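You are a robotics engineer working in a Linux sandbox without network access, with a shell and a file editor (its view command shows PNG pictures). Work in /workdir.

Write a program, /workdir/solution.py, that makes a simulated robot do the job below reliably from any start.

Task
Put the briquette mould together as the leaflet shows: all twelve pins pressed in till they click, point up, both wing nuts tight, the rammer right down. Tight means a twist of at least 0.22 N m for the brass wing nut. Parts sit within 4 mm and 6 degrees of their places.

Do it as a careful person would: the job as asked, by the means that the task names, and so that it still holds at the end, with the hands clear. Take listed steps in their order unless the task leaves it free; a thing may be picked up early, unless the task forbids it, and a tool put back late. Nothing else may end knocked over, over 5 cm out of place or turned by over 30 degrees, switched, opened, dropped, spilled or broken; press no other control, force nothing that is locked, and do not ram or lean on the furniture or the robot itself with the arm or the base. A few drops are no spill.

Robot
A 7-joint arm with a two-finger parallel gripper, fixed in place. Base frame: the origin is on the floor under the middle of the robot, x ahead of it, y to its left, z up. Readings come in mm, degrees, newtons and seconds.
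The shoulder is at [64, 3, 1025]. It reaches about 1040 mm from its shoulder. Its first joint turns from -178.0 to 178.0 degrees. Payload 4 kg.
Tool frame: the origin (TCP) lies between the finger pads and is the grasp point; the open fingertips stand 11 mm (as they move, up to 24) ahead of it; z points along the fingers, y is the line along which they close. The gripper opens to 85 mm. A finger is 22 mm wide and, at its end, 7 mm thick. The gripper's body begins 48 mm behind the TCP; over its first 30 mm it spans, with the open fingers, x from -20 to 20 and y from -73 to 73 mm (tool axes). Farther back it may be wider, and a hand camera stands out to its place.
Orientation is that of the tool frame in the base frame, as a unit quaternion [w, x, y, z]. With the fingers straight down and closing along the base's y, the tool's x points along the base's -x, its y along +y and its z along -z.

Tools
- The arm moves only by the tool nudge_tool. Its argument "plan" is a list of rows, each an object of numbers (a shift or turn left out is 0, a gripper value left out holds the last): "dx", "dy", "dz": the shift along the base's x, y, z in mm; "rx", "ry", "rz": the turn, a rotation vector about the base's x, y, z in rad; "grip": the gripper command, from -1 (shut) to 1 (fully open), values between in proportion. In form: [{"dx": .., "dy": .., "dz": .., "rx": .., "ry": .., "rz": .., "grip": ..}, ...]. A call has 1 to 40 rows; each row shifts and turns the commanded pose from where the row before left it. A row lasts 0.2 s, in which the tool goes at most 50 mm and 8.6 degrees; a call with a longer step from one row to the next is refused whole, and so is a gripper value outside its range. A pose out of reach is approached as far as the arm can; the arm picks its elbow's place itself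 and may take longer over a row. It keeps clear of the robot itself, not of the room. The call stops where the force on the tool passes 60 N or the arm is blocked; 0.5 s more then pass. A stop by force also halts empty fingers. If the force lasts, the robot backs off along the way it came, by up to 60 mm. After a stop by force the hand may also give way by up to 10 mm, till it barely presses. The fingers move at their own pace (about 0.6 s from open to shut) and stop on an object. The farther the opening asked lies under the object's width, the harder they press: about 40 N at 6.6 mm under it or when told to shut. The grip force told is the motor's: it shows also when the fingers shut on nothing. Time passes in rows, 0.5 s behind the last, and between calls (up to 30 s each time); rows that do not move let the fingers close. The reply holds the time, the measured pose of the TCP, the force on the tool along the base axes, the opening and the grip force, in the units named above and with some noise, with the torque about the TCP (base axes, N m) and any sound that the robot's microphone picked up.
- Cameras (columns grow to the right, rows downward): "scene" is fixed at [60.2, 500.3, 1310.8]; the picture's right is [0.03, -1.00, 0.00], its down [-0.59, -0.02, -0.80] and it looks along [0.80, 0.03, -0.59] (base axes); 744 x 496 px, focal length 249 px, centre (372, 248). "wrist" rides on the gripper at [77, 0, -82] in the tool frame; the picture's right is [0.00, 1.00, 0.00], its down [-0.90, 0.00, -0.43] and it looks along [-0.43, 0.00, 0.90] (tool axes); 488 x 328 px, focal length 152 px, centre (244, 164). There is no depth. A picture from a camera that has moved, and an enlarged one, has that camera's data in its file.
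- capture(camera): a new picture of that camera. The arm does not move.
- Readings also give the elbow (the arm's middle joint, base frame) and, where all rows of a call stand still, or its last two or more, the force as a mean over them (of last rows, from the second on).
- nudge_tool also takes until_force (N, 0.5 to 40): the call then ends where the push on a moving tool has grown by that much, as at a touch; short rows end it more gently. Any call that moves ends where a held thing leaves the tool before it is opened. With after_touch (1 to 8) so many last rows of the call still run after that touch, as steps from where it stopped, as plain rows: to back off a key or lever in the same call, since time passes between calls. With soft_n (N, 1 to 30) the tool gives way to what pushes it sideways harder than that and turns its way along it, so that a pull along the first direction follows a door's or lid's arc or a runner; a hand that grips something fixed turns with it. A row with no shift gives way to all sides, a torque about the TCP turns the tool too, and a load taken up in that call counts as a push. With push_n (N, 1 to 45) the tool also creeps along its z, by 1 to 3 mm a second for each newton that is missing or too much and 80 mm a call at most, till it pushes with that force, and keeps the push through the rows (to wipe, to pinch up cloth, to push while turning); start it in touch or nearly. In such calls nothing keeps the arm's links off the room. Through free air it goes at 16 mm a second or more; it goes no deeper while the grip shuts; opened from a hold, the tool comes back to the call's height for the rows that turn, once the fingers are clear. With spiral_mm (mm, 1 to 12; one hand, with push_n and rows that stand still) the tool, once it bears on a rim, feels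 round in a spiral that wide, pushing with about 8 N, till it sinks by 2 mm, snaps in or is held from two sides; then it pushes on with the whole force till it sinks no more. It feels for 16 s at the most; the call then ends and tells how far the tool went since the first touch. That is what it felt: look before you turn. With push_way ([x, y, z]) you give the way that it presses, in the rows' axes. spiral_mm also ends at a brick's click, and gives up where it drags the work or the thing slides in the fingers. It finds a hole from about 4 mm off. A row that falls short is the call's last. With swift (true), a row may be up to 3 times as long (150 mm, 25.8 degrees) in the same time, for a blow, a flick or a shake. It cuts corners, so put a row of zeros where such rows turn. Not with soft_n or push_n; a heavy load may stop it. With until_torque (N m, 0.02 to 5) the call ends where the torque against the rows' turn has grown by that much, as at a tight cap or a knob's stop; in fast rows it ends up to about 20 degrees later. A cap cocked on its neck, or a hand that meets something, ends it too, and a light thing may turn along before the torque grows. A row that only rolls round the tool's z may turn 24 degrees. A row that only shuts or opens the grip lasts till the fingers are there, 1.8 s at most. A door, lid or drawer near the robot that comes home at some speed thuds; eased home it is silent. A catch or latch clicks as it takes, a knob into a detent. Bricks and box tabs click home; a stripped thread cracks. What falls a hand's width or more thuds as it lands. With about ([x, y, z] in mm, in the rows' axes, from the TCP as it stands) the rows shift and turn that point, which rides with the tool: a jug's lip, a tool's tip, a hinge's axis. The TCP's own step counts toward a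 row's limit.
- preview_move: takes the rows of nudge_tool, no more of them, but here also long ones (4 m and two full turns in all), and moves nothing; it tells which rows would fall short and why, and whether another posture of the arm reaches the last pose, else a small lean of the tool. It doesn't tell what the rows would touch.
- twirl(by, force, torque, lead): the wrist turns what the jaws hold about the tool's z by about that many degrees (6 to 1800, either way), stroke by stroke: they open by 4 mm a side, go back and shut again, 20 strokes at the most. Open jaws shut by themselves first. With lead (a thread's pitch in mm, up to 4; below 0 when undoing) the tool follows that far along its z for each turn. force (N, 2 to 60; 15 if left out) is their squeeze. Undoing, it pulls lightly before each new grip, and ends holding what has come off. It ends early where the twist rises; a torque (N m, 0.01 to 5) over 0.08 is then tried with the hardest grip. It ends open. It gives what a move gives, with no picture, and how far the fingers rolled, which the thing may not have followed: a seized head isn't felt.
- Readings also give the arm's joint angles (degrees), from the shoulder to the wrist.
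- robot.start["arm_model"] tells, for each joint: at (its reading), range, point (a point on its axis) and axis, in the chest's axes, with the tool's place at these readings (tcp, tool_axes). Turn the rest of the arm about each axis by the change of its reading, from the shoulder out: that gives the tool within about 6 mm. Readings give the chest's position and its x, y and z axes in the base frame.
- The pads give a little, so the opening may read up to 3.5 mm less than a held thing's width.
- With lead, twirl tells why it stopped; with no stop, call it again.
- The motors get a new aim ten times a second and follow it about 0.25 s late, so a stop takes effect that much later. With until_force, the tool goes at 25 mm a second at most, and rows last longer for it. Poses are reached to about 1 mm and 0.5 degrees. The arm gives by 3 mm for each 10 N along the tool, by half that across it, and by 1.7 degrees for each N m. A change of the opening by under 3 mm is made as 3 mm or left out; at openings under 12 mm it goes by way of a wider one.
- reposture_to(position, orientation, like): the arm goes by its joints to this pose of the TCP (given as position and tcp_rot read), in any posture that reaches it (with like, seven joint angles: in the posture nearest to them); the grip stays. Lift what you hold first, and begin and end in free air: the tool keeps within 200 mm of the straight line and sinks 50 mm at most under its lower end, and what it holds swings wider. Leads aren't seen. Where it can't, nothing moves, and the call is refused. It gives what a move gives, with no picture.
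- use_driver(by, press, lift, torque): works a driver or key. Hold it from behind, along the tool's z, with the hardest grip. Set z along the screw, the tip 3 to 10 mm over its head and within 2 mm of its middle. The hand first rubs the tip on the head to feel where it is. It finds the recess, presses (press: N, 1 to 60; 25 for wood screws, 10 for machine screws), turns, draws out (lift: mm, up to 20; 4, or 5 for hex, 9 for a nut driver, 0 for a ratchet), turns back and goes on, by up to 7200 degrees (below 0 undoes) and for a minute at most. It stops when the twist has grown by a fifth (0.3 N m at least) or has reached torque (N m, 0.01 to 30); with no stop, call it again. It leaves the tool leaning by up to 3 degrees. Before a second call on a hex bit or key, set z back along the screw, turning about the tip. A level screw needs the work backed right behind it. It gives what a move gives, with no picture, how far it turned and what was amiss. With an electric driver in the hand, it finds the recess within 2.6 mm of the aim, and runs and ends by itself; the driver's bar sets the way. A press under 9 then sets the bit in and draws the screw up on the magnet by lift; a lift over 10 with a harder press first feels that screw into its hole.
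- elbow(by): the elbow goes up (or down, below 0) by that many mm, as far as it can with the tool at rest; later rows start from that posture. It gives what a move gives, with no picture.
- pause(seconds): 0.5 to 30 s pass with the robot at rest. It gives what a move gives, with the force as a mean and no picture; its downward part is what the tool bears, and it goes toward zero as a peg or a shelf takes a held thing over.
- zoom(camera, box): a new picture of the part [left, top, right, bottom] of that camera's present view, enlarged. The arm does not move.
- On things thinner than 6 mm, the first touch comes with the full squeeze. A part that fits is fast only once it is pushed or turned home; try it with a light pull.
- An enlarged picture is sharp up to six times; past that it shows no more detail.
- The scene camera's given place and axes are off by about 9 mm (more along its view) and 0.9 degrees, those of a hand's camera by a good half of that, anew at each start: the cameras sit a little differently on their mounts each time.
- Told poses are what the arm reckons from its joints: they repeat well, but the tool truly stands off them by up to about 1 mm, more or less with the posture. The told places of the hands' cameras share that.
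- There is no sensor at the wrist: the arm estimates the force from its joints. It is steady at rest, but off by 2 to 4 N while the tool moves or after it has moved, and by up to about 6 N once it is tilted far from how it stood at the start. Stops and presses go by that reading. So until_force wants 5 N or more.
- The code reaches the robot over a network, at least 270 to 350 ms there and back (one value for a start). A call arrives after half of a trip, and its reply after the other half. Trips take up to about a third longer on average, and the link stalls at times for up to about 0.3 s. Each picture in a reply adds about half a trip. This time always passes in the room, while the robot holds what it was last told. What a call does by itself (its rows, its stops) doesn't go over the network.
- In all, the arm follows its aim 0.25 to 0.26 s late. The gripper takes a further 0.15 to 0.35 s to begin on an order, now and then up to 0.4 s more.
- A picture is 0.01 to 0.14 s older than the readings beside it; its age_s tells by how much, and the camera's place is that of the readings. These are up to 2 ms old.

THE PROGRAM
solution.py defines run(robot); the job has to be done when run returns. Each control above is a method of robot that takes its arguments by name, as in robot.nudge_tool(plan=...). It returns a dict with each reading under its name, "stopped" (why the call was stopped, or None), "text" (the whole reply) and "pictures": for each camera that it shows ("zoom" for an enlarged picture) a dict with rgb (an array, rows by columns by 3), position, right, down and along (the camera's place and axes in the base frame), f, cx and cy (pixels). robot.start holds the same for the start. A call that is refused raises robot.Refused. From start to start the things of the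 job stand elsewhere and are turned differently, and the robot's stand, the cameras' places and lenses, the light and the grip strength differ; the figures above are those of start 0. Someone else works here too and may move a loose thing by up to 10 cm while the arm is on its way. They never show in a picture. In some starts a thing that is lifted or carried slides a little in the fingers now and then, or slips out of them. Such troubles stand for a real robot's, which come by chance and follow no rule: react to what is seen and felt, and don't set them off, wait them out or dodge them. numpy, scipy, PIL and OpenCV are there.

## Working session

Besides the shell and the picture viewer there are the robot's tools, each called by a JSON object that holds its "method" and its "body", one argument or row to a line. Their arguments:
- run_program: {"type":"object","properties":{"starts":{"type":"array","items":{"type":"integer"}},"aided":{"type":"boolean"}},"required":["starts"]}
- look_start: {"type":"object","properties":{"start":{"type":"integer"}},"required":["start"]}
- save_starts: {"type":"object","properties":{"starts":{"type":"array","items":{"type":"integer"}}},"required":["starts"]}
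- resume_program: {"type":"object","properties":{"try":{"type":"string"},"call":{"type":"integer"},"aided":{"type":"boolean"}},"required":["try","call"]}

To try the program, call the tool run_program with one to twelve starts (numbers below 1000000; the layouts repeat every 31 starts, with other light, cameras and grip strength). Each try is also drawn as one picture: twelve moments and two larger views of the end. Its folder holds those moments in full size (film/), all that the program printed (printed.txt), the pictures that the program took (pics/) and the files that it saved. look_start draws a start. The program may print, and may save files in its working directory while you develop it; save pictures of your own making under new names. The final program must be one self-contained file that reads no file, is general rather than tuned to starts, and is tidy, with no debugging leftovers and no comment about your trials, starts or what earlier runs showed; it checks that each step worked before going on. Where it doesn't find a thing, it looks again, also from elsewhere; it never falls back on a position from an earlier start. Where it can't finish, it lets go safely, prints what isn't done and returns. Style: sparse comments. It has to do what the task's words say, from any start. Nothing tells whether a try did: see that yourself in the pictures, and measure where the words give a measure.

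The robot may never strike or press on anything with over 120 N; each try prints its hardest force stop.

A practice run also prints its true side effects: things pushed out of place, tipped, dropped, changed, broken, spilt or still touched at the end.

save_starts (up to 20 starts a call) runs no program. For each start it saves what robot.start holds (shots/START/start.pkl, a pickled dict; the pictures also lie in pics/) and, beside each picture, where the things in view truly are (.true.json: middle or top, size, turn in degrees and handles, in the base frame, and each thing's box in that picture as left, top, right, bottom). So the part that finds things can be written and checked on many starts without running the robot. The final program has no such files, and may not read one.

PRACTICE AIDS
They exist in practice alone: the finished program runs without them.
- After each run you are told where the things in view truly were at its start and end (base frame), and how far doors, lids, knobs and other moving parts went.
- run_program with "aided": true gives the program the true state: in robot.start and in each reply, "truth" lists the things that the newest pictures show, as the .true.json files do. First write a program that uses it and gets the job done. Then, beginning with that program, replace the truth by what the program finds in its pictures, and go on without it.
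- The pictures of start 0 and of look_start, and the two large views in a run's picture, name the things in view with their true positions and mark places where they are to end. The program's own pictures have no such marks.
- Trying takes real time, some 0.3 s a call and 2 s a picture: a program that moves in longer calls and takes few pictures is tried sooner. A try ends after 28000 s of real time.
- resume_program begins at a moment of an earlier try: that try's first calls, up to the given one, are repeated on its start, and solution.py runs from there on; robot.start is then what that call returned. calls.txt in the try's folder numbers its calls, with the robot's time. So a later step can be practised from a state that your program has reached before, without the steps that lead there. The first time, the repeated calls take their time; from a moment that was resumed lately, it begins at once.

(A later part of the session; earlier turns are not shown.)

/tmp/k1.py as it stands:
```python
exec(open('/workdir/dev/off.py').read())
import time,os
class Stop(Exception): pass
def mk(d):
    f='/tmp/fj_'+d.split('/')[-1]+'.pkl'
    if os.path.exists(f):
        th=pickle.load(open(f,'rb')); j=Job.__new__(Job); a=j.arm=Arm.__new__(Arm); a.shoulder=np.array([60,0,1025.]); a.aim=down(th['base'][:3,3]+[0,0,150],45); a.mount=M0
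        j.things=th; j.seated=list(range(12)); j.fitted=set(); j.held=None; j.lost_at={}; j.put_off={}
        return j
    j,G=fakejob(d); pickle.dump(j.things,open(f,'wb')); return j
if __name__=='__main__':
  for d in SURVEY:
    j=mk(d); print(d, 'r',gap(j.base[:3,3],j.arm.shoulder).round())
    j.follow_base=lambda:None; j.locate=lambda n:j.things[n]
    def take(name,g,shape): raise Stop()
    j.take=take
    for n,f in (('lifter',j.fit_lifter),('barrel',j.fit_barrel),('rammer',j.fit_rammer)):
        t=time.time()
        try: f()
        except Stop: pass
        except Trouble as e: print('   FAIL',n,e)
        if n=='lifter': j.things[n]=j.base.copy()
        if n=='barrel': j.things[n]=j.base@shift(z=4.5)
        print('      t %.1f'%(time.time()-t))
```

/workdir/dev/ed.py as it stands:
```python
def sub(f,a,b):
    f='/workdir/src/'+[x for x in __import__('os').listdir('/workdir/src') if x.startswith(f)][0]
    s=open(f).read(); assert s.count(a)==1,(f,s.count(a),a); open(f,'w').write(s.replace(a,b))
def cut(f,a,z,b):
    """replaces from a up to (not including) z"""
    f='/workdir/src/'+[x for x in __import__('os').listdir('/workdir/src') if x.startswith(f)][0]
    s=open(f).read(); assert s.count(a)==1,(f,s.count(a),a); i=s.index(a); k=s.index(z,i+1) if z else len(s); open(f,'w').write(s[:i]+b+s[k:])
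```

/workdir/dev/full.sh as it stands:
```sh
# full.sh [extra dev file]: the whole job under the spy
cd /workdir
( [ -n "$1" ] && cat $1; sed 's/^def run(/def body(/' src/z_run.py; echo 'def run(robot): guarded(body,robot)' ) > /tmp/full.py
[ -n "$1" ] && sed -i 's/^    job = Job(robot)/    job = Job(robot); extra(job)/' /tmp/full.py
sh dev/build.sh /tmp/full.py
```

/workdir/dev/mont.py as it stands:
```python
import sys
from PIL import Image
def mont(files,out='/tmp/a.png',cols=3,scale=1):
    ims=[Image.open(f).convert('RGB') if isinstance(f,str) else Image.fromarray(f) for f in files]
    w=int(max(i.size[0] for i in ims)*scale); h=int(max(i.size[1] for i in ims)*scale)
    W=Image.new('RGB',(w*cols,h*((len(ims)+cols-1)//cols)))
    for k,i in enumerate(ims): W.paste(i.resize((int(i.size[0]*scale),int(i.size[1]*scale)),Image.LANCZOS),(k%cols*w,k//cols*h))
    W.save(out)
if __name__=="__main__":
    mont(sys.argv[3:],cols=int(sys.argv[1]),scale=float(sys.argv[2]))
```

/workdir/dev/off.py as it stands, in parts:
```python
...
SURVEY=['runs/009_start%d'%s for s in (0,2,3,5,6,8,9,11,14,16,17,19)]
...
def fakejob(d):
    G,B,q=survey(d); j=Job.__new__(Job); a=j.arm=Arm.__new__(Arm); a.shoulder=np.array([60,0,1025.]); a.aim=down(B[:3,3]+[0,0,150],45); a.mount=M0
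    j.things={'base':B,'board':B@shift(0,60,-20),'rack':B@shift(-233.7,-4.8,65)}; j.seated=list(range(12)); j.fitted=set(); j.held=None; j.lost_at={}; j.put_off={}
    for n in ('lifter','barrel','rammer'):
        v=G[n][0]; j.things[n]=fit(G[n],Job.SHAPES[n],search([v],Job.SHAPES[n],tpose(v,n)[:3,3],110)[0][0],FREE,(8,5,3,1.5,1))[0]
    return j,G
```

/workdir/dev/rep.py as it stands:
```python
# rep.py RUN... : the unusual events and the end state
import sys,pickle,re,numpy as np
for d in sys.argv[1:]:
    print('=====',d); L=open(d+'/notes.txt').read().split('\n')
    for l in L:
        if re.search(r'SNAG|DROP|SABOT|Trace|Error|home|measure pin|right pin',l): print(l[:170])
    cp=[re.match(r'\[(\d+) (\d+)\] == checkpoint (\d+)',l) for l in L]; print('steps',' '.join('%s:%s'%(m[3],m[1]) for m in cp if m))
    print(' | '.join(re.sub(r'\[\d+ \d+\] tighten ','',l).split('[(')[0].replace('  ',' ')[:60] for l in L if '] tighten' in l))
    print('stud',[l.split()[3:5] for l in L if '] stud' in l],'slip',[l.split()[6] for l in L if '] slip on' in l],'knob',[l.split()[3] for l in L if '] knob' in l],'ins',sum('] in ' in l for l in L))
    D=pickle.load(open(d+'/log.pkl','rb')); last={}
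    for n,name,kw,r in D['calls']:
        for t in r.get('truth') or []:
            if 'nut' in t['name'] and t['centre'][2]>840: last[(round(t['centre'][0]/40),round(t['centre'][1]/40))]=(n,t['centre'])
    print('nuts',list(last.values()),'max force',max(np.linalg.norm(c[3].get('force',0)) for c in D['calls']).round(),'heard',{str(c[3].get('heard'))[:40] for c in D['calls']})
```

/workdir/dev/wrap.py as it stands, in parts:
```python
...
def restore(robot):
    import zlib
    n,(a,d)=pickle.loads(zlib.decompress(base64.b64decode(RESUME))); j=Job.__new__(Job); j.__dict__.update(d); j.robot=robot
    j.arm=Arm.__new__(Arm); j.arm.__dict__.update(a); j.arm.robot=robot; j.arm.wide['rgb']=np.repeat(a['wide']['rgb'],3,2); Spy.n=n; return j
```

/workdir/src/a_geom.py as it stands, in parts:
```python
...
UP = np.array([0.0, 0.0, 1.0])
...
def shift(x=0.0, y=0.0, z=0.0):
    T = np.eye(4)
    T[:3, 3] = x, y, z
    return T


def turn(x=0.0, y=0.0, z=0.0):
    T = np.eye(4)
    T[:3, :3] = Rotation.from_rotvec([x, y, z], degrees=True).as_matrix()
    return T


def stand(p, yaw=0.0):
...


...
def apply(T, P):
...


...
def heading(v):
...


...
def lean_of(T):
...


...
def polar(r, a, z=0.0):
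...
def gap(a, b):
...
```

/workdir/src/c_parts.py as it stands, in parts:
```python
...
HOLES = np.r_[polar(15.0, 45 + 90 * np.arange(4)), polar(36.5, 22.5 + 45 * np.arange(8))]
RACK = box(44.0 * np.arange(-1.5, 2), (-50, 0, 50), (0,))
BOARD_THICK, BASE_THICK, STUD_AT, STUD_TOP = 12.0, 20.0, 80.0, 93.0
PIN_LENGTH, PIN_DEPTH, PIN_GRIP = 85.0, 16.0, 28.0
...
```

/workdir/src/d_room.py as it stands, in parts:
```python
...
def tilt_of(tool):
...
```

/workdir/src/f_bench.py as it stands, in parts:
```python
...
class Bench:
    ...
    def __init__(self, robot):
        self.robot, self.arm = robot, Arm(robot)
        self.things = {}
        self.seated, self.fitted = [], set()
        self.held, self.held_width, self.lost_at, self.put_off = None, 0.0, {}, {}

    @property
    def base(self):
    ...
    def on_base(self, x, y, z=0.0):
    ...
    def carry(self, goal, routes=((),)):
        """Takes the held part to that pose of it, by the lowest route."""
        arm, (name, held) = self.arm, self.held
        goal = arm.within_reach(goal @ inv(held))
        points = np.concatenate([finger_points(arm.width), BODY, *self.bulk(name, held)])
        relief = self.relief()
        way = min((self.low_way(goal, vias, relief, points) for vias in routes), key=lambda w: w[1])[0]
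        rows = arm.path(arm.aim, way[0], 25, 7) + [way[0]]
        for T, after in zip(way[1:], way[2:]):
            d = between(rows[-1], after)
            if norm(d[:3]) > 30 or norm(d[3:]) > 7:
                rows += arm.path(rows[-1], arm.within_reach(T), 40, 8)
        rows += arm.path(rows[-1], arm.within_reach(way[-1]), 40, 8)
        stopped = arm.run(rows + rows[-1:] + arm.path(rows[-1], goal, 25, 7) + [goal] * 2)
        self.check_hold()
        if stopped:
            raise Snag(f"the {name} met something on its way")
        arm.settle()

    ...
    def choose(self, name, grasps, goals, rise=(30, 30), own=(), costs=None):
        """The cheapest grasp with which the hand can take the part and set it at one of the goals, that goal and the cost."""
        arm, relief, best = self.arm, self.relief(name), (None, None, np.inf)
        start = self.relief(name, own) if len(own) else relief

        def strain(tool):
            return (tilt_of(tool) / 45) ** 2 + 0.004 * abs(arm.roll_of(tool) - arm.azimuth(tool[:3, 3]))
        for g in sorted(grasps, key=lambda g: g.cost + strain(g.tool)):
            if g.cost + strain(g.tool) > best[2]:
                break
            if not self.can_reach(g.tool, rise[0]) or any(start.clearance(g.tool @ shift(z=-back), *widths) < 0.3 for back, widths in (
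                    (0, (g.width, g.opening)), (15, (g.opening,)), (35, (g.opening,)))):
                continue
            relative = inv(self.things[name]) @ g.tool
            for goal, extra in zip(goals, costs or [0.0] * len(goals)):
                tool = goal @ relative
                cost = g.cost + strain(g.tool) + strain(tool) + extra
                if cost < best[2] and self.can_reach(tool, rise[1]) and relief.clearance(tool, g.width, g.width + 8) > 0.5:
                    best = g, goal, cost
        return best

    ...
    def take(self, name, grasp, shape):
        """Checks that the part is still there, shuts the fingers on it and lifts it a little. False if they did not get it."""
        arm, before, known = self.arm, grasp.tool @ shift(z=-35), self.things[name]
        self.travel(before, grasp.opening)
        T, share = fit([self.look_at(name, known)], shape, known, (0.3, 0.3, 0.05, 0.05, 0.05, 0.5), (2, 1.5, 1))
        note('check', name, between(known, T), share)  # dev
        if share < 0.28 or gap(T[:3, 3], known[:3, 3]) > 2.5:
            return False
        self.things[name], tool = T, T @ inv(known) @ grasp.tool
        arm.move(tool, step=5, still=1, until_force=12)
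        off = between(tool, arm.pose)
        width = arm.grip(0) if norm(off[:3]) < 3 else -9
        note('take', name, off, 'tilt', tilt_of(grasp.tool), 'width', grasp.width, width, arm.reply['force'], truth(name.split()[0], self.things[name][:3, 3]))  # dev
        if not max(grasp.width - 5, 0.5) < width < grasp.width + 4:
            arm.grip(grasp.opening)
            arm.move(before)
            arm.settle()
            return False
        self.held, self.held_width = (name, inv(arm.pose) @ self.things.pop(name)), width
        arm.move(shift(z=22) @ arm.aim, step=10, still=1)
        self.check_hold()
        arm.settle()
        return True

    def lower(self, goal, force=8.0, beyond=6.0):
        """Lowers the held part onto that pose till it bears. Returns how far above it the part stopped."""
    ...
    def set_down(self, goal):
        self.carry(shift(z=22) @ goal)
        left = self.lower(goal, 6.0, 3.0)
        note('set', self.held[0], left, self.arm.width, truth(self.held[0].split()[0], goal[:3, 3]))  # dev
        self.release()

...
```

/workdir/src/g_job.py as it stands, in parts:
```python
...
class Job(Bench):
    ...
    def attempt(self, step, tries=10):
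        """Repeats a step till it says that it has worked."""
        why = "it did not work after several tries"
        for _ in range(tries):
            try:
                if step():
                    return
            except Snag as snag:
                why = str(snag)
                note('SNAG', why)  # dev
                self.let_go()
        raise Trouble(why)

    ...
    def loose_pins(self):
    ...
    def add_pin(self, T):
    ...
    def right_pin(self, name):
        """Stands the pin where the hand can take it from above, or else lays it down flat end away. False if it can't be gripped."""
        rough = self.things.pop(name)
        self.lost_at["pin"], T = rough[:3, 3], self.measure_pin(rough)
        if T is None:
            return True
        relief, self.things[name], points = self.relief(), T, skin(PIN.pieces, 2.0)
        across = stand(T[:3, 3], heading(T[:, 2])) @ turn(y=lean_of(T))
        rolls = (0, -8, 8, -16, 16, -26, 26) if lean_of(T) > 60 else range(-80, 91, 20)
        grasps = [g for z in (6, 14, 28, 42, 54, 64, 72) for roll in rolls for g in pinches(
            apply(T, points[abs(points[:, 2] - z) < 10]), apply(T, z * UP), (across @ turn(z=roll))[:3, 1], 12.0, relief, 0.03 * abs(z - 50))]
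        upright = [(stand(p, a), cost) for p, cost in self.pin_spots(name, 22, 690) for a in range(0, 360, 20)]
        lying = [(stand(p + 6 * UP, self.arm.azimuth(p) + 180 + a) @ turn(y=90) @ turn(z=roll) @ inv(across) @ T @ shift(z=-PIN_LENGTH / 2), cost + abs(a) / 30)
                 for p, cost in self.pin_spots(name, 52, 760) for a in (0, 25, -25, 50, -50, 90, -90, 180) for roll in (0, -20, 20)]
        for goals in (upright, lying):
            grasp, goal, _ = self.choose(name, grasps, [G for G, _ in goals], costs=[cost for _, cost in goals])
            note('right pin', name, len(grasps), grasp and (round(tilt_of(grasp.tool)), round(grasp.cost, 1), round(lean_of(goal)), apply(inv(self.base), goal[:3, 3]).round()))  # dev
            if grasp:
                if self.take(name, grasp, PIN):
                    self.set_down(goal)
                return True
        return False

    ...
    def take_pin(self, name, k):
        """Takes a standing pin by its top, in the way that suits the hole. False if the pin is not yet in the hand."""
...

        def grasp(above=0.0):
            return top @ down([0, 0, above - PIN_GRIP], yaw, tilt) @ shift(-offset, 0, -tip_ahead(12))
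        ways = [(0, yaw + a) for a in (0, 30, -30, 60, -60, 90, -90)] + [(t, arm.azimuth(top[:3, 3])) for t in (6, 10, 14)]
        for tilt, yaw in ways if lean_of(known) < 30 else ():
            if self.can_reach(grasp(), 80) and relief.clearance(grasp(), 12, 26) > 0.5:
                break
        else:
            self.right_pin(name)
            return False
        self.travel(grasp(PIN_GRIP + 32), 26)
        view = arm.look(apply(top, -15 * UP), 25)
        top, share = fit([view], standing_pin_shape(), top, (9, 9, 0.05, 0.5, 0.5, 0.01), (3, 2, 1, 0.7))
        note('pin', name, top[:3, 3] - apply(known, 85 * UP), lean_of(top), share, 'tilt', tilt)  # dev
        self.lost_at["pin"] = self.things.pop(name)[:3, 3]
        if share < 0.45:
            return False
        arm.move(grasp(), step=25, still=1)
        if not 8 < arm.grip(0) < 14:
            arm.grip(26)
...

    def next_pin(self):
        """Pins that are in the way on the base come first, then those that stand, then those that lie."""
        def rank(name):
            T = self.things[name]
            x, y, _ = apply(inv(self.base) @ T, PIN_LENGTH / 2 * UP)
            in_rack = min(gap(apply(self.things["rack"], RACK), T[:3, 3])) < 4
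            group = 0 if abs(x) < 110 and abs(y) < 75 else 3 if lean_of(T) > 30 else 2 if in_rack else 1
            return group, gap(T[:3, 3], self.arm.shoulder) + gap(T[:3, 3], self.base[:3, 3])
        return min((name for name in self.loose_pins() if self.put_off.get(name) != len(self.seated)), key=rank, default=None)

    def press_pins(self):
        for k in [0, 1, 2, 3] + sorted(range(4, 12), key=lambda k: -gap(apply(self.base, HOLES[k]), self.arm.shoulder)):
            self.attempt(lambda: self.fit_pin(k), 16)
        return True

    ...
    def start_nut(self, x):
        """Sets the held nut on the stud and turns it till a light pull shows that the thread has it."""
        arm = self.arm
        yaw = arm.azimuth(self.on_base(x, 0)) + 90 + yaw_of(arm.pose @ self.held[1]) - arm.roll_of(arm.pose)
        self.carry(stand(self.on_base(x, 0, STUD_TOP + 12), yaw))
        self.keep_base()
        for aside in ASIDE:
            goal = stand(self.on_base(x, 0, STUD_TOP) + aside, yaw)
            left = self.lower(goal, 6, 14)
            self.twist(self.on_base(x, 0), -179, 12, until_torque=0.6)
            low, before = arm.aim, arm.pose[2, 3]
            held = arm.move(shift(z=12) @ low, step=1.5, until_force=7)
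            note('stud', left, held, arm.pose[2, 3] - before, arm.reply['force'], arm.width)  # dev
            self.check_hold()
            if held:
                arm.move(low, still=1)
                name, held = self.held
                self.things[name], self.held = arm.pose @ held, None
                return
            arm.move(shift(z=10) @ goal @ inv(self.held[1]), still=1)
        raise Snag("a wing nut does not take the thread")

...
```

```bash
cd /workdir; cat > /tmp/k10.py <<'E'
src=open('/tmp/k1.py').read(); exec(src[:src.rindex("if __name__")])
import time,collections
def note(*a): pass
rng=np.random.default_rng(int(sys.argv[1])); N=int(sys.argv[2]); res=collections.Counter()
S=np.linspace(0,85,35); RS=np.interp(S,(76,85),(6,2.2))
def free(foot,u,seated):
    P=foot+np.outer(S,u)
    if P[-1,2]<6: return False
    for s in seated:
        z=np.clip(P[:,2],0,69); r=np.interp(z,(60,69),(6,2.2))
        if (np.sqrt(gap(P,HOLES[s])**2+(P[:,2]-z)**2)<r+RS-0.2).any(): return False
    return True
it=0
while it<N:
    d=SURVEY[rng.integers(len(SURVEY))]; j=mk(d); B=j.base
    order=[0,1,2,3]+sorted(range(4,12),key=lambda k:-gap(apply(B,HOLES[k]),j.arm.shoulder)); n=rng.integers(2,12); j.seated=order[:n]
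    k=order[n]; foot=HOLES[k]+np.sign(HOLES[k])*rng.uniform(3,30)+np.r_[rng.normal(size=2)*8,3]; u=UP+polar(0.05,rng.uniform(0,360)); u/=norm(u)
    if abs(foot[1])>62 or not free(foot,u,j.seated): continue
    dirn=polar(1.,heading(u))
    for _ in range(400):
        v=u+0.012*polar(1.,heading(u))*u[2]-0.012*norm(u[:2])*UP+rng.normal(size=3)*0.008; v/=norm(v)
        if v[2]<u[2] and free(foot,v,j.seated): u=v
    lean=np.degrees(np.arccos(u[2]))
    if lean>80 or lean<9: res['fell']+=1; continue
    it+=1
    for p in sorted(apply(j.things['rack'],RACK),key=lambda p:gap(p,j.arm.shoulder)+gap(p,B[:3,3]))[n+1:]: j.add_pin(stand(p-85*UP))
    foot[2]=6*np.sin(np.radians(lean)); T=B@stand(foot,heading(u))@turn(y=lean); j.things['pin 50']=T
    j.measure_pin=lambda r:r; got=[]
    j.take=lambda n,g,s:got.append(g) or True; j.set_down=lambda G:got.append(G)
    def travel(*a): raise Stop()
    j.travel=travel
    try: j.take_pin('pin 50',k); kind='none' if not got else 'up' if lean_of(got[1])<10 else 'lay'
    except Stop: kind='top'
    res[kind]+=1; print(d[-7:],'n',n,'k',k,foot.round(),'dir %d lean %d'%(heading(u),lean),kind,got and (round(tilt_of(got[0].tool)),apply(inv(T),apply(got[0].tool,[0,0,20])).round(),round(got[0].cost,1)),flush=True)
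print(res)
E
(timeout 500 python /tmp/k10.py 0 25 > /tmp/o1.txt &  timeout 500 python /tmp/k10.py 1 25 > /tmp/o2.txt; wait); cat /tmp/o1.txt /tmp/o2.txt | sed 's/np.float64//; s/array//'
```

```text
_start9 n 5 k 6 [-28.  34.   3.] dir -16 lean 34 up (13, ([-2.,  1., 15.]), (-7.4))
start11 n 9 k 8 [-62. -50.   6.] dir 56 lean 68 up (19, ([-2., -0., 20.]), (-7.0))
start16 n 6 k 7 [-51.  40.   3.] dir -28 lean 34 up (21, ([-4., -3., 43.]), (-8.0))
start19 n 10 k 10 [ 21. -44.   3.] dir 87 lean 27 up (0, ([-5.,  0., 30.]), (-7.9))
_start0 n 4 k 5 [27. 45.  3.] dir -138 lean 33 up (24, ([-5., -4., 47.]), (-8.0))
start11 n 7 k 7 [-56.  24.   4.] dir -2 lean 36 up (6, ([-4.,  0., 33.]), (-7.9))
start11 n 3 k 3 [ 4. -6.  1.] dir 148 lean 10 up (9, ([ 1., -1., 76.]), (-7.4))
start17 n 11 k 9 [-51. -60.   4.] dir 55 lean 43 up (15, ([-2., -1., 31.]), (-7.9))
_start2 n 9 k 8 [-64. -34.   4.] dir 35 lean 48 up (12, ([-4.,  0., 34.]), (-7.9))
_start6 n 11 k 10 [ 27. -59.   4.] dir 122 lean 42 up (0, ([-4., -0., 37.]), (-7.8))
_start2 n 11 k 9 [-21. -61.   4.] dir 91 lean 39 up (6, ([-5.,  0., 47.]), (-8.0))
_start6 n 10 k 9 [-29. -58.   3.] dir 94 lean 28 top []
_start3 n 5 k 6 [-28.  39.   4.] dir -23 lean 36 up (23, ([-3.,  3., 17.]), (-7.4))
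start11 n 5 k 6 [-37.  46.   4.] dir -26 lean 44 up (27, ([-4.,  3., 29.]), (-7.9))
_start8 n 6 k 4 [39. 16.  2.] dir 166 lean 23 up (6, ([-5., -0., 24.]), (-7.4))
_start9 n 11 k 9 [-39. -49.   3.] dir 61 lean 32 up (0, ([-5., -0., 31.]), (-7.9))
_start6 n 3 k 3 [ 30. -19.   3.] dir 152 lean 34 up (13, ([-2.,  1., 28.]), (-7.9))
_start5 n 11 k 9 [-30. -47.   3.] dir 75 lean 30 up (0, ([-5.,  0., 31.]), (-7.9))
start16 n 7 k 4 [67. 38.  4.] dir -162 lean 45 up (12, ([-4., -0., 33.]), (-7.9))
start19 n 11 k 9 [-15. -57.   3.] dir 56 lean 35 up (0, ([-5.,  0., 31.]), (-7.7))
_start0 n 6 k 4 [40. 24.  3.] dir -175 lean 24 up (6, ([-4.,  0., 24.]), (-7.4))
_start0 n 8 k 11 [ 40. -19.   3.] dir 121 lean 30 up (36, ([-8., -0., 18.]), (-3.1))
_start9 n 7 k 7 [-41.  41.   3.] dir -39 lean 28 up (18, ([-4., -3., 34.]), (-7.9))
_start9 n 9 k 8 [-49. -13.   3.] dir 38 lean 29 up (0, ([-6.,  0., 26.]), (-6.9))
_start0 n 11 k 9 [ -9. -36.   2.] dir 37 lean 21 up (14, ([ 4.,  1., 80.]), (-5.7))
Counter({'fell': 182, 'up': 24, 'top': 1})
start14 n 7 k 4 [36. 19.  2.] dir 173 lean 21 up (6, ([-5., -0., 16.]), (-7.4))
start19 n 7 k 7 [-38.  31.   2.] dir -22 lean 23 up (28, ([-3.,  2., 76.]), (-7.4))
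_start8 n 9 k 8 [-66. -45.   5.] dir 42 lean 56 up (6, ([-4., -0., 52.]), (-8.0))
start17 n 8 k 11 [ 53. -32.   4.] dir 126 lean 42 up (18, ([-1.,  0., 30.]), (-7.9))
_start3 n 6 k 4 [26. 19.  1.] dir 163 lean 11 up (13, ([ 1., -3., 76.]), (-7.4))
start14 n 3 k 3 [ 15. -34.   4.] dir 110 lean 36 up (12, ([-4., -2., 31.]), (-7.9))
start19 n 6 k 4 [37. 21.  2.] dir 178 lean 22 up (6, ([-5., -0., 16.]), (-7.4))
_start8 n 11 k 9 [-33. -40.   4.] dir 21 lean 39 up (37, ([-1., -2., 22.]), (-7.4))
start11 n 11 k 9 [-20. -49.   3.] dir 58 lean 33 up (16, ([-4., -1., 21.]), (-7.4))
start19 n 3 k 3 [ 42. -25.   4.] dir 152 lean 44 up (15, ([-1.,  1., 34.]), (-7.9))
start16 n 8 k 8 [-44. -26.   3.] dir 43 lean 33 up (0, ([-4.,  0., 33.]), (-7.9))
_start9 n 11 k 9 [-16. -37.   2.] dir 52 lean 24 up (20, ([ 3., -1., 80.]), (-6.5))
start16 n 10 k 9 [-24. -42.   3.] dir 45 lean 31 up (20, ([-5., -4., 41.]), (-8.0))
_start8 n 8 k 11 [ 47. -19.   3.] dir 148 lean 31 up (23, ([-4.,  3., 18.]), (-7.4))
start19 n 7 k 7 [-50.  20.   3.] dir 3 lean 32 up (6, ([-5.,  0., 29.]), (-7.9))
start17 n 9 k 8 [-74. -32.   5.] dir 37 lean 55 up (6, ([-3.,  0., 46.]), (-8.0))
_start3 n 5 k 6 [-13.  35.   2.] dir -55 lean 22 up (33, ([-2., -2., 76.]), (-7.4))
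start11 n 3 k 3 [ 13. -19.   1.] dir 155 lean 13 up (4, ([-4.,  1., 33.]), (-7.9))
_start6 n 7 k 4 [43. 28.  5.] dir 140 lean 65 up (33, ([ 4., -1., 62.]), (-8.0))
start16 n 10 k 9 [-29. -55.   3.] dir 80 lean 35 up (6, ([-4.,  0., 33.]), (-7.9))
_start8 n 10 k 10 [ 20. -62.   4.] dir 87 lean 40 up (12, ([-5., -0., 39.]), (-7.9))
start19 n 9 k 8 [-49. -24.   3.] dir 36 lean 34 up (0, ([-5.,  0., 38.]), (-7.9))
_start8 n 5 k 6 [-26.  49.   4.] dir -37 lean 37 up (6, ([-3.,  0., 31.]), (-7.9))
start16 n 5 k 5 [18. 46.  3.] dir -138 lean 31 up (12, ([-4., -1., 17.]), (-7.4))
_start9 n 8 k 11 [ 42. -32.   4.] dir 114 lean 39 up (22, ([-1.,  0., 17.]), (-7.4))
Counter({'fell': 206, 'up': 25})
```

```bash
cd /workdir; cat > /tmp/e11.py <<'E'
exec(open('/workdir/dev/ed.py').read())
sub('g_','''        upright = [(stand(p, a), cost) for p, cost in self.pin_spots''','''        axis = apply(T, np.outer(np.arange(0, 86, 5), UP))
        grasps = [g for g in grasps if not (abs(apply(shift(z=75) @ inv(g.tool), axis)) < (28, 40, 33)).all(1).any()]
        upright = [(stand(p, a), cost) for p, cost in self.pin_spots''')
sub('g_','''[G for G, _ in goals], costs=[cost for _, cost in goals])''','''[G for G, _ in goals], (15, 30), costs=[cost for _, cost in goals])''')
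sub('g_','''        else:
            self.right_pin(name)
            return False
''','''        else:
            if not self.right_pin(name) and not self.in_the_way(name):
                self.put_off[name] = len(self.seated)
            return False
''')
cut('g_','    def next_pin(self):','    def press_pins(','''    def in_the_way(self, name):
        return (abs(apply(inv(self.base) @ self.things[name], PIN_LENGTH / 2 * UP)[:2]) < (110, 75)).all()

    def next_pin(self):
        """Pins that are in the way on the base come first, then those that stand, then those that lie."""
        def rank(name):
            T = self.things[name]
            in_rack = min(gap(apply(self.things["rack"], RACK), T[:3, 3])) < 4
            group = 0 if self.in_the_way(name) else 3 if lean_of(T) > 30 else 2 if in_rack else 1
            return group, gap(T[:3, 3], self.arm.shoulder) + gap(T[:3, 3], self.base[:3, 3])
        return min((name for name in self.loose_pins() if self.put_off.get(name) != len(self.seated)), key=rank, default=None)

''')
sub('f_','''self.lost_at, self.put_off = None, 0.0, {}, {}
''','''self.lost_at, self.put_off = None, 0.0, {}, {}
        self.tried = []
''')
sub('f_','''        for g in sorted(grasps, key=lambda g: g.cost + strain(g.tool)):
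            if g.cost + strain(g.tool) > best[2]:
                break
''','''
        def price(g):
            return g.cost + strain(g.tool) + 1.5 * sum((abs(T - g.tool)[:3] < (0.2, 0.2, 0.2, 8)).all() for T in self.tried)
        for first, g in sorted(((price(g), g) for g in grasps), key=lambda pair: pair[0]):
            if first > best[2]:
                break
''')
sub('f_','cost = g.cost + strain(g.tool) + strain(tool) + extra','cost = first + strain(tool) + extra')
sub('f_','''        """The cheapest grasp with which the hand can take the part and set it at one of the goals, that goal and the cost."""''',
'''        """The cheapest grasp with which the hand can take the part and set it at one of the goals, that goal and the cost.

        A grasp that was tried in vain costs more."""''')
sub('f_','''        self.travel(before, grasp.opening)
        T, share = fit''','''        self.tried.append(grasp.tool)
        self.travel(before, grasp.opening)
        T, share = fit''')
sub('g_','''                if step():
                    return
''','''                if step():
                    self.tried = []
                    return
''')
sub('g_','''        self.carry(stand(self.on_base(x, 0, STUD_TOP + 12), yaw))
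''','''        across = apply(inv(self.base), arm.aim[:3, 3])[0] * x < 0
        behind_barrel = [self.on_base(s * 0.8 * x, 88) for s in (-1, 1)]
        self.carry(stand(self.on_base(x, 0, STUD_TOP + 12), yaw), [behind_barrel if across else ()])
''')
sub('f_','''        left = self.lower(goal, 6.0, 3.0)''','''        left = self.lower(goal, 6.0, 8.0)''')
sub('f_','''            if norm(d[:3]) > 30 or norm(d[3:]) > 7:''','''            if norm(d[:3]) > 22 or norm(d[3:]) > 7:''')
E
python /tmp/e11.py; sed -i "s/j.put_off={}/j.put_off={}; j.tried=[]/" dev/off.py /tmp/k1.py; sed -i "s/j.robot=robot$/j.robot=robot; j.__dict__.setdefault('tried',[])/" dev/wrap.py; grep -n "tried" dev/wrap.py | head -2; python /tmp/k10.py 3 2; sh dev/full.sh
```

```text
39:    n,(a,d)=pickle.loads(zlib.decompress(base64.b64decode(RESUME))); j=Job.__new__(Job); j.__dict__.update(d); j.robot=robot; j.__dict__.setdefault('tried',[])
start17 n 10 k 10 [ 25. -34.   2.] dir 98 lean 18 up (14, array([-0., -0., 77.]), np.float64(-6.7))
_start6 n 9 k 11 [ 55. -23.   4.] dir 136 lean 38 up (6, array([-5., -0., 31.]), np.float64(-7.8))
Counter({'up': 2, 'fell': 1})
2055 solution.py
```

{"method": "run_program", "body": {
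  "starts": [3,5,6,8,7,9],
  "aided": true
}}

```text
start 3: the program ran to its end; ended at 1484 s after 661 calls; force stops 0; side effects: none; picture: runs/026_start3/film.png
truly, at the start (base frame, mm): briquette lifter middle [654.0, 166.0, 767.0], turned -45.0 degrees; mould barrel middle [864.0, 130.0, 784.0], turned 128.0 degrees; coal rammer middle [495.0, 573.0, 805.0], turned 14.0 degrees; core pin middle [251.0, 492.0, 789.0], turned -45.0 degrees; core pin middle [282.0, 460.0, 789.0], turned -45.0 degrees; core pin middle [313.0, 429.0, 789.0], turned -45.0 degrees; core pin middle [344.0, 398.0, 789.0], turned -45.0 degrees; core pin middle [286.0, 527.0, 789.0], turned -45.0 degrees; core pin middle [317.0, 496.0, 789.0], turned -45.0 degrees; core pin middle [348.0, 465.0, 789.0], turned -45.0 degrees; core pin middle [380.0, 434.0, 789.0], turned -45.0 degrees; core pin middle [322.0, 562.0, 789.0], turned -45.0 degrees; core pin middle [353.0, 531.0, 789.0], turned -45.0 degrees; core pin middle [384.0, 500.0, 789.0], turned -45.0 degrees; core pin middle [415.0, 469.0, 789.0], turned -45.0 degrees; brass wing nut middle [777.0, -24.0, 755.0], turned -134.0 degrees
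truly, at the end (base frame, mm): briquette lifter middle [501.0, 317.0, 787.0], turned -45.0 degrees; mould barrel middle [502.0, 317.0, 809.0], turned 135.0 degrees; coal rammer middle [501.0, 317.0, 830.0], turned -45.0 degrees; core pin middle [516.0, 284.0, 793.0], turned -45.0 degrees; core pin middle [516.0, 352.0, 794.0], turned -45.0 degrees; core pin middle [487.0, 318.0, 793.0], turned -45.0 degrees; core pin middle [517.0, 318.0, 793.0], turned -45.0 degrees; core pin middle [468.0, 304.0, 793.0], turned 106.0 degrees; core pin middle [488.0, 352.0, 793.0], turned -47.0 degrees; core pin middle [502.0, 303.0, 793.0], turned -45.0 degrees; core pin middle [502.0, 333.0, 793.0], turned -46.0 degrees; core pin middle [488.0, 284.0, 795.0], turned -44.0 degrees; core pin middle [468.0, 332.0, 793.0], turned -44.0 degrees; core pin middle [536.0, 304.0, 793.0], turned -44.0 degrees; core pin middle [536.0, 332.0, 793.0], turned -45.0 degrees; brass wing nut middle [558.0, 261.0, 858.0], turned 81.0 degrees
The mould is assembled.

start 5: the program ran to its end; ended at 484 s after 235 calls; force stops 0; side effects: none; picture: runs/026_start5/film.png
truly, at the start (base frame, mm): briquette lifter middle [689.0, 272.0, 767.0], turned -45.0 degrees; mould barrel middle [926.0, 188.0, 784.0], turned 51.0 degrees; coal rammer middle [505.0, 673.0, 805.0], turned 163.0 degrees; core pin middle [286.0, 598.0, 789.0], turned -45.0 degrees; core pin middle [317.0, 566.0, 789.0], turned -45.0 degrees; core pin middle [349.0, 535.0, 789.0], turned -45.0 degrees; core pin middle [380.0, 504.0, 789.0], turned -45.0 degrees; core pin middle [322.0, 633.0, 789.0], turned -45.0 degrees; core pin middle [353.0, 602.0, 789.0], turned -45.0 degrees; core pin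 middle [384.0, 571.0, 789.0], turned -45.0 degrees; core pin middle [415.0, 540.0, 789.0], turned -45.0 degrees; core pin middle [357.0, 668.0, 789.0], turned -45.0 degrees; core pin middle [388.0, 637.0, 789.0], turned -45.0 degrees; core pin middle [419.0, 606.0, 789.0], turned -45.0 degrees; core pin middle [450.0, 575.0, 789.0], turned -45.0 degrees; brass wing nut middle [770.0, 121.0, 755.0], turned 13.0 degrees
truly, at the end (base frame, mm): briquette lifter middle [689.0, 272.0, 767.0], turned -45.0 degrees; mould barrel middle [926.0, 188.0, 784.0], turned 51.0 degrees; coal rammer middle [505.0, 673.0, 805.0], turned 163.0 degrees; core pin middle [552.0, 391.0, 793.0], turned -47.0 degrees; core pin middle [551.0, 458.0, 793.0], turned -43.0 degrees; core pin middle [522.0, 424.0, 794.0], turned -45.0 degrees; core pin middle [553.0, 424.0, 794.0], turned -44.0 degrees; core pin middle [524.0, 391.0, 794.0], turned -42.0 degrees; core pin middle [523.0, 458.0, 793.0], turned -46.0 degrees; core pin middle [538.0, 409.0, 794.0], turned -45.0 degrees; core pin middle [537.0, 439.0, 793.0], turned -46.0 degrees; core pin middle [504.0, 410.0, 794.0], turned -86.0 degrees; core pin middle [504.0, 438.0, 794.0], turned -130.0 degrees; core pin middle [571.0, 410.0, 794.0], turned -127.0 degrees; core pin middle [571.0, 438.0, 794.0], turned 13.0 degrees; brass wing nut middle [768.0, 120.0, 755.0], turned 13.0 degrees
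Could not put the lifter over the pins: the lifter was not found.
Not done: put the lifter over the pins; find the wing nuts; put the barrel on; put on the first wing nut; put on the second wing nut; tighten the second wing nut; tighten the first wing nut; check the second wing nut; push the rammer right down.

start 6: the program ran to its end; ended at 1199 s after 539 calls; force stops 0; side effects: none; picture: runs/026_start6/film.png
truly, at the start (base frame, mm): briquette lifter middle [548.0, 204.0, 767.0], turned -138.0 degrees; mould barrel middle [791.0, 230.0, 784.0], turned -146.0 degrees; coal rammer middle [389.0, 659.0, 805.0], turned -9.0 degrees; core pin middle [180.0, 562.0, 789.0], turned -45.0 degrees; core pin middle [211.0, 531.0, 789.0], turned -45.0 degrees; core pin middle [243.0, 500.0, 789.0], turned -45.0 degrees; core pin middle [274.0, 469.0, 789.0], turned -45.0 degrees; core pin middle [216.0, 598.0, 789.0], turned -45.0 degrees; core pin middle [247.0, 566.0, 789.0], turned -45.0 degrees; core pin middle [278.0, 535.0, 789.0], turned -45.0 degrees; core pin middle [309.0, 504.0, 789.0], turned -45.0 degrees; core pin middle [251.0, 633.0, 789.0], turned -45.0 degrees; core pin middle [282.0, 602.0, 789.0], turned -45.0 degrees; core pin middle [313.0, 571.0, 789.0], turned -45.0 degrees; core pin middle [344.0, 540.0, 789.0], turned -45.0 degrees; brass wing nut middle [626.0, 83.0, 755.0], turned -157.0 degrees
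truly, at the end (base frame, mm): briquette lifter middle [431.0, 388.0, 787.0], turned -45.0 degrees; mould barrel middle [431.0, 389.0, 809.0], turned -44.0 degrees; coal rammer middle [430.0, 389.0, 830.0], turned -45.0 degrees; core pin middle [398.0, 403.0, 793.0], turned -42.0 degrees; core pin middle [465.0, 403.0, 793.0], turned -46.0 degrees; core pin middle [416.0, 389.0, 793.0], turned -45.0 degrees; core pin middle [447.0, 389.0, 793.0], turned -45.0 degrees; core pin middle [398.0, 375.0, 793.0], turned -48.0 degrees; core pin middle [465.0, 375.0, 793.0], turned -42.0 degrees; core pin middle [445.0, 423.0, 793.0], turned -42.0 degrees; core pin middle [431.0, 404.0, 793.0], turned -46.0 degrees; core pin middle [417.0, 355.0, 793.0], turned -43.0 degrees; core pin middle [445.0, 355.0, 793.0], turned -49.0 degrees; core pin middle [417.0, 423.0, 793.0], turned -47.0 degrees; core pin middle [431.0, 374.0, 793.0], turned -46.0 degrees; brass wing nut middle [488.0, 332.0, 858.0], turned -76.0 degrees
The mould is assembled.

start 8: the program ran to its end; ended at 1716 s after 786 calls; force stops 0; side effects: none; picture: runs/026_start8/film.png
truly, at the start (base frame, mm): briquette lifter middle [738.0, 184.0, 767.0], turned 34.0 degrees; mould barrel middle [1020.0, 150.0, 784.0], turned -38.0 degrees; coal rammer middle [601.0, 626.0, 805.0], turned -96.0 degrees; core pin middle [357.0, 527.0, 789.0], turned -45.0 degrees; core pin middle [388.0, 496.0, 789.0], turned -45.0 degrees; core pin middle [419.0, 465.0, 789.0], turned -45.0 degrees; core pin middle [450.0, 434.0, 789.0], turned -45.0 degrees; core pin middle [392.0, 562.0, 789.0], turned -45.0 degrees; core pin middle [423.0, 531.0, 789.0], turned -45.0 degrees; core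 pin middle [454.0, 500.0, 789.0], turned -45.0 degrees; core pin middle [486.0, 469.0, 789.0], turned -45.0 degrees; core pin middle [428.0, 598.0, 789.0], turned -45.0 degrees; core pin middle [459.0, 567.0, 789.0], turned -45.0 degrees; core pin middle [490.0, 535.0, 789.0], turned -45.0 degrees; core pin middle [521.0, 504.0, 789.0], turned -45.0 degrees; brass wing nut middle [811.0, -12.0, 745.0], turned 112.0 degrees
truly, at the end (base frame, mm): briquette lifter middle [611.0, 354.0, 787.0], turned -45.0 degrees; mould barrel middle [610.0, 355.0, 809.0], turned -46.0 degrees; coal rammer middle [610.0, 354.0, 830.0], turned -136.0 degrees; core pin middle [624.0, 321.0, 795.0], turned -49.0 degrees; core pin middle [645.0, 368.0, 793.0], turned -49.0 degrees; core pin middle [596.0, 355.0, 793.0], turned -46.0 degrees; core pin middle [626.0, 354.0, 793.0], turned -45.0 degrees; core pin middle [596.0, 321.0, 795.0], turned -42.0 degrees; core pin middle [644.0, 340.0, 793.0], turned -43.0 degrees; core pin middle [610.0, 339.0, 793.0], turned -47.0 degrees; core pin middle [611.0, 370.0, 793.0], turned -47.0 degrees; core pin middle [577.0, 341.0, 794.0], turned -82.0 degrees; core pin middle [577.0, 369.0, 794.0], turned -42.0 degrees; core pin middle [597.0, 389.0, 795.0], turned 3.0 degrees; core pin middle [625.0, 388.0, 793.0], turned -44.0 degrees; brass wing nut middle [666.0, 297.0, 858.0], turned -109.0 degrees
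The mould is assembled.

start 7: the program ran to its end; ended at 1314 s after 578 calls; force stops 0; side effects: none; picture: runs/026_start7/film.png
truly, at the start (base frame, mm): briquette lifter middle [689.0, 202.0, 767.0], turned -45.0 degrees; mould barrel middle [946.0, 167.0, 784.0], turned 155.0 degrees; coal rammer middle [507.0, 651.0, 805.0], turned 73.0 degrees; core pin middle [286.0, 527.0, 789.0], turned -45.0 degrees; core pin middle [317.0, 496.0, 789.0], turned -45.0 degrees; core pin middle [348.0, 465.0, 789.0], turned -45.0 degrees; core pin middle [380.0, 434.0, 789.0], turned -45.0 degrees; core pin middle [322.0, 562.0, 789.0], turned -45.0 degrees; core pin middle [353.0, 531.0, 789.0], turned -45.0 degrees; core pin middle [384.0, 500.0, 789.0], turned -45.0 degrees; core pin middle [415.0, 469.0, 789.0], turned -45.0 degrees; core pin middle [357.0, 598.0, 789.0], turned -45.0 degrees; core pin middle [388.0, 567.0, 789.0], turned -45.0 degrees; core pin middle [419.0, 535.0, 789.0], turned -45.0 degrees; core pin middle [450.0, 504.0, 789.0], turned -45.0 degrees; brass wing nut middle [787.0, 53.0, 755.0], turned 131.0 degrees
truly, at the end (base frame, mm): briquette lifter middle [537.0, 353.0, 787.0], turned -45.0 degrees; mould barrel middle [539.0, 353.0, 809.0], turned 135.0 degrees; coal rammer middle [537.0, 353.0, 830.0], turned 44.0 degrees; core pin middle [551.0, 320.0, 793.0], turned -48.0 degrees; core pin middle [552.0, 387.0, 793.0], turned -43.0 degrees; core pin middle [522.0, 354.0, 794.0], turned -46.0 degrees; core pin middle [553.0, 354.0, 793.0], turned -45.0 degrees; core pin middle [524.0, 320.0, 794.0], turned -42.0 degrees; core pin middle [524.0, 387.0, 793.0], turned -47.0 degrees; core pin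 middle [538.0, 338.0, 793.0], turned -46.0 degrees; core pin middle [538.0, 369.0, 793.0], turned -46.0 degrees; core pin middle [504.0, 368.0, 794.0], turned -42.0 degrees; core pin middle [571.0, 339.0, 793.0], turned -42.0 degrees; core pin middle [571.0, 367.0, 794.0], turned -48.0 degrees; brass wing nut middle [594.0, 297.0, 858.0], turned 70.0 degrees; brass wing nut middle [481.0, 410.0, 858.0], turned 61.0 degrees
The mould is assembled.

start 9: the program ran to its end; ended at 1386 s after 596 calls; force stops 0; side effects: none; picture: runs/026_start9/film.png
truly, at the start (base frame, mm): briquette lifter middle [654.0, 237.0, 767.0], turned -45.0 degrees; mould barrel middle [848.0, 248.0, 784.0], turned -45.0 degrees; coal rammer middle [449.0, 685.0, 805.0], turned -121.0 degrees; core pin middle [251.0, 562.0, 789.0], turned -45.0 degrees; core pin middle [282.0, 531.0, 789.0], turned -45.0 degrees; core pin middle [313.0, 500.0, 789.0], turned -45.0 degrees; core pin middle [344.0, 469.0, 789.0], turned -45.0 degrees; core pin middle [286.0, 598.0, 789.0], turned -45.0 degrees; core pin middle [317.0, 567.0, 789.0], turned -45.0 degrees; core pin middle [348.0, 535.0, 789.0], turned -45.0 degrees; core pin middle [380.0, 504.0, 789.0], turned -45.0 degrees; core pin middle [321.0, 633.0, 789.0], turned -45.0 degrees; core pin middle [353.0, 602.0, 789.0], turned -45.0 degrees; core pin middle [384.0, 571.0, 789.0], turned -45.0 degrees; core pin middle [415.0, 540.0, 789.0], turned -45.0 degrees; brass wing nut middle [665.0, 31.0, 743.0], turned 98.0 degrees
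truly, at the end (base frame, mm): briquette lifter middle [501.0, 388.0, 787.0], turned -45.0 degrees; mould barrel middle [502.0, 388.0, 809.0], turned -46.0 degrees; coal rammer middle [501.0, 388.0, 830.0], turned -135.0 degrees; core pin middle [515.0, 355.0, 793.0], turned -48.0 degrees; core pin middle [516.0, 422.0, 793.0], turned -43.0 degrees; core pin middle [486.0, 388.0, 793.0], turned -45.0 degrees; core pin middle [517.0, 388.0, 793.0], turned -44.0 degrees; core pin middle [487.0, 355.0, 793.0], turned -42.0 degrees; core pin middle [488.0, 422.0, 793.0], turned -47.0 degrees; core pin middle [535.0, 402.0, 794.0], turned -46.0 degrees; core pin middle [502.0, 404.0, 793.0], turned -46.0 degrees; core pin middle [468.0, 375.0, 793.0], turned -49.0 degrees; core pin middle [468.0, 403.0, 793.0], turned -43.0 degrees; core pin middle [535.0, 374.0, 793.0], turned -43.0 degrees; core pin middle [501.0, 373.0, 793.0], turned -45.0 degrees; brass wing nut middle [558.0, 332.0, 858.0], turned -57.0 degrees
The mould is assembled.
```

```bash
cd /workdir; python dev/rep.py runs/026_start* | cut -c1-200; grep -n -E "lifter" runs/026_start5/notes.txt | cut -c1-200 | head -20
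```

```text
===== runs/026_start3
[73 156] DROP pin 4 [347.1 460.7 856.1] stopped in row 2: the held thing left the tool; the commanded pose is now the measured one [([251.0, 492.0, 789.0], -45.0, 0), ([2
[73 156] SNAG the pin 4 slipped from the fingers
[88 183] measure pin True [(0.28, array([-211.,   -5.,   23.]), 1)] [([349.0, 464.0, 789.0], -45.0, 0)]
[178 371] DROP pin 10 [452.  291.6 865.7] stopped in row 21: the held thing left the tool; the commanded pose is now the measured one [([516.0, 284.0, 794.0], -45.0, 1), 
[178 371] SNAG the pin 10 slipped from the fingers
[193 397] measure pin False [(0.3, array([-16., -32.,   6.]), 90)] [([467.0, 308.0, 773.0], 59.0, 90), ([469.0, 332.0, 794.0], -44.0, 1)]
[199 410] measure pin False [(0.32, array([-16., -32.,   6.]), 90)] [([487.0, 319.0, 794.0], -45.0, 1), ([467.0, 308.0, 773.0], 59.0, 90)]
[199 410] right pin pin 0 92 None
[199 410] right pin pin 0 92 (16, np.float64(-2.9), 90, array([-59., 172., -14.]))
[227 478] measure pin False [(0.23, array([-60., 130., -14.]), 90)] [([551.0, 452.0, 753.0], 133.0, 90)]
[227 478] right pin pin 0 1158 None
[227 478] right pin pin 0 1158 (0, np.float64(-7.5), 90, array([-59., 217., -14.]))
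[243 516] measure pin False [(0.21, array([-61., 173., -14.]), 90)] [([582.0, 485.0, 753.0], 133.0, 90)]
[243 516] right pin pin 0 1166 (42, np.float64(-6.0), 0, array([-60., 144., -20.]))
[635 1432] DROP rammer [495.5 505.6 899.9] stopped in row 7: the held thing left the tool; the commanded pose is now the measured one [([501.0, 547.0, 805.0], 13.0, 0)]
[635 1432] SNAG the rammer slipped from the fingers
steps 0:3 1:20 2:26 3:32 4:266 5:291 6:307 7:354 8:451 9:570 10:588 11:606 12:620 13:660
[2.9 4.8 6.2 8.8] 16.7 []  | [1.4 4.1 3.3 6. 6.2 7.3] 16.5  | [ 7.4 12.3] 18.1 [] 
stud [['-6.17', 'True'], ['-5.47', 'True']] slip ['0.11', '-0.12', '0.49', '3.44'] knob ['0.4'] ins 12
nuts [(387, [557.0, 260.0, 882.0]), (661, [558.0, 261.0, 858.0])] max force 7.0 heard {'None', 'snap'}
===== runs/026_start5
steps 0:3 1:20 2:26 3:32 4:176

stud [] slip [] knob [] ins 12
nuts [] max force 7.0 heard {'None', 'snap'}
===== runs/026_start6
steps 0:3 1:20 2:26 3:32 4:176 5:201 6:217 7:245 8:339 9:460 10:480 11:500 12:514 13:538
[3.8 4.6 3.6 5.1 6.5 9.1] 17.6 []  | [5.5 5.2 7.5] 16.8  | [7.9 7.6] 20.8 [] 
stud [['-6.33', 'True'], ['-6.7', 'True']] slip ['0.85', '-0.54', '0.07', '2.66'] knob ['0.4'] ins 12
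nuts [(539, [488.0, 332.0, 858.0])] max force 8.0 heard {'None', 'snap'}
===== runs/026_start7
steps 0:3 1:20 2:26 3:32 4:176 5:201 6:217 7:266 8:378 9:499 10:517 11:539 12:553 13:577
[3.8 3.6 5.5 7.2] 16.5 []  | [4.8 5.2 5.7 6.6 8.9] 16.8  | [ 8. 14.1] 17.5 [] 
stud [['-5.46', 'True'], ['-5.65', 'True']] slip ['-0.37', '0.09', '-0.23', '2.78'] knob ['0.4'] ins 12
nuts [(578, [594.0, 297.0, 858.0])] max force 8.0 heard {'None', 'snap'}
===== runs/026_start8
[121 264] DROP pin 3 [488.3 539.1 856.4] stopped in row 3: the held thing left the tool; the commanded pose is now the measured one [([357.0, 527.0, 789.0], -45.0, 0), ([
[121 264] SNAG the pin 3 slipped from the fingers
[136 294] measure pin True [(0.27, array([-213.,   50.,   22.]), 7)] [([492.0, 539.0, 790.0], -59.0, 7)]
[328 680] SNAG the barrel does not go down
[395 795] SNAG the base has moved
[421 847] SNAG the base has moved
[642 1413] SNAG a wing nut was not seen on its stud
[760 1661] DROP rammer [601.  542.1 907.2] stopped in row 9: the held thing left the tool; the commanded pose is now the measured one [([600.0, 576.0, 805.0], -100.0, 0)]
[760 1661] SNAG the rammer slipped from the fingers
steps 0:3 1:20 2:26 3:32 4:196 5:233 6:249 7:450 8:563 9:696 10:711 11:728 12:742 13:785
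[4. 6.6 6.4] 17.3 []  | [4.2 5.5 5.5 6.8 6.8] 17.6  | [7. 7.5] 19.8 [] 
stud [['-5.88', 'True'], ['-6.31', 'True']] slip ['0.58', '0.4', '14.34', '0.01', '15.8', '-0.29', '16.66', '0.57', '15.85', '0.54', '16.09', '-0.8', '15.5', '-0.18', '16.0', '-0.37', '16.22', '-0.42'
nuts [(786, [666.0, 297.0, 858.0])] max force 13.0 heard {'None', 'snap'}
===== runs/026_start9
steps 0:3 1:20 2:26 3:32 4:176 5:201 6:221 7:292 8:401 9:500 10:524 11:558 12:571 13:595
[3. 4.5 6.6 6.2] 16.7 []  | [1.6 2.3 1.6] 16.0  | [ 1.3 4.8 3.9 12.7] 17.7  | [9.1] 17.3 [] 
stud [['-4.63', 'True'], ['-4.65', 'True']] slip ['-0.62', '-0.69', '0.35', '3.36'] knob ['0.5'] ins 12
nuts [(596, [558.0, 332.0, 858.0])] max force 8.0 heard {'None', 'snap'}
8:[26 62] survey lifter [501.1 676.9 746.4] y75.0 l0.0 0.53 [([689.0, 272.0, 767.0], -45.0, 0)]
64:[184 391] locate lifter 0.37 [505.2 672.4 754.3] y163.2 l0.0 0.38 [([689.0, 272.0, 767.0], -45.0, 0)]
65:[190 404] locate lifter 0.29 [504.9 672.4 754.2] y163.3 l0.0 0.31 [([689.0, 272.0, 767.0], -45.0, 0)]
66:[196 416] locate lifter 0.4 [505.1 672.7 754.3] y73.2 l0.0 0.37 [([689.0, 272.0, 767.0], -45.0, 0)]
67:[202 428] locate lifter 0.25 [505.1 672.5 754.3] y73.2 l0.0 0.35 [([689.0, 272.0, 767.0], -45.0, 0)]
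68:[210 443] locate lifter 0.41 [503.5 673.9 749.7] y165.2 l15.0 0.21 [([689.0, 272.0, 767.0], -45.0, 0)]
69:[218 457] locate lifter 0.25 [520.9 408.  753.3] y39.8 l0.0 0.14 [([689.0, 272.0, 767.0], -45.0, 0)]
```

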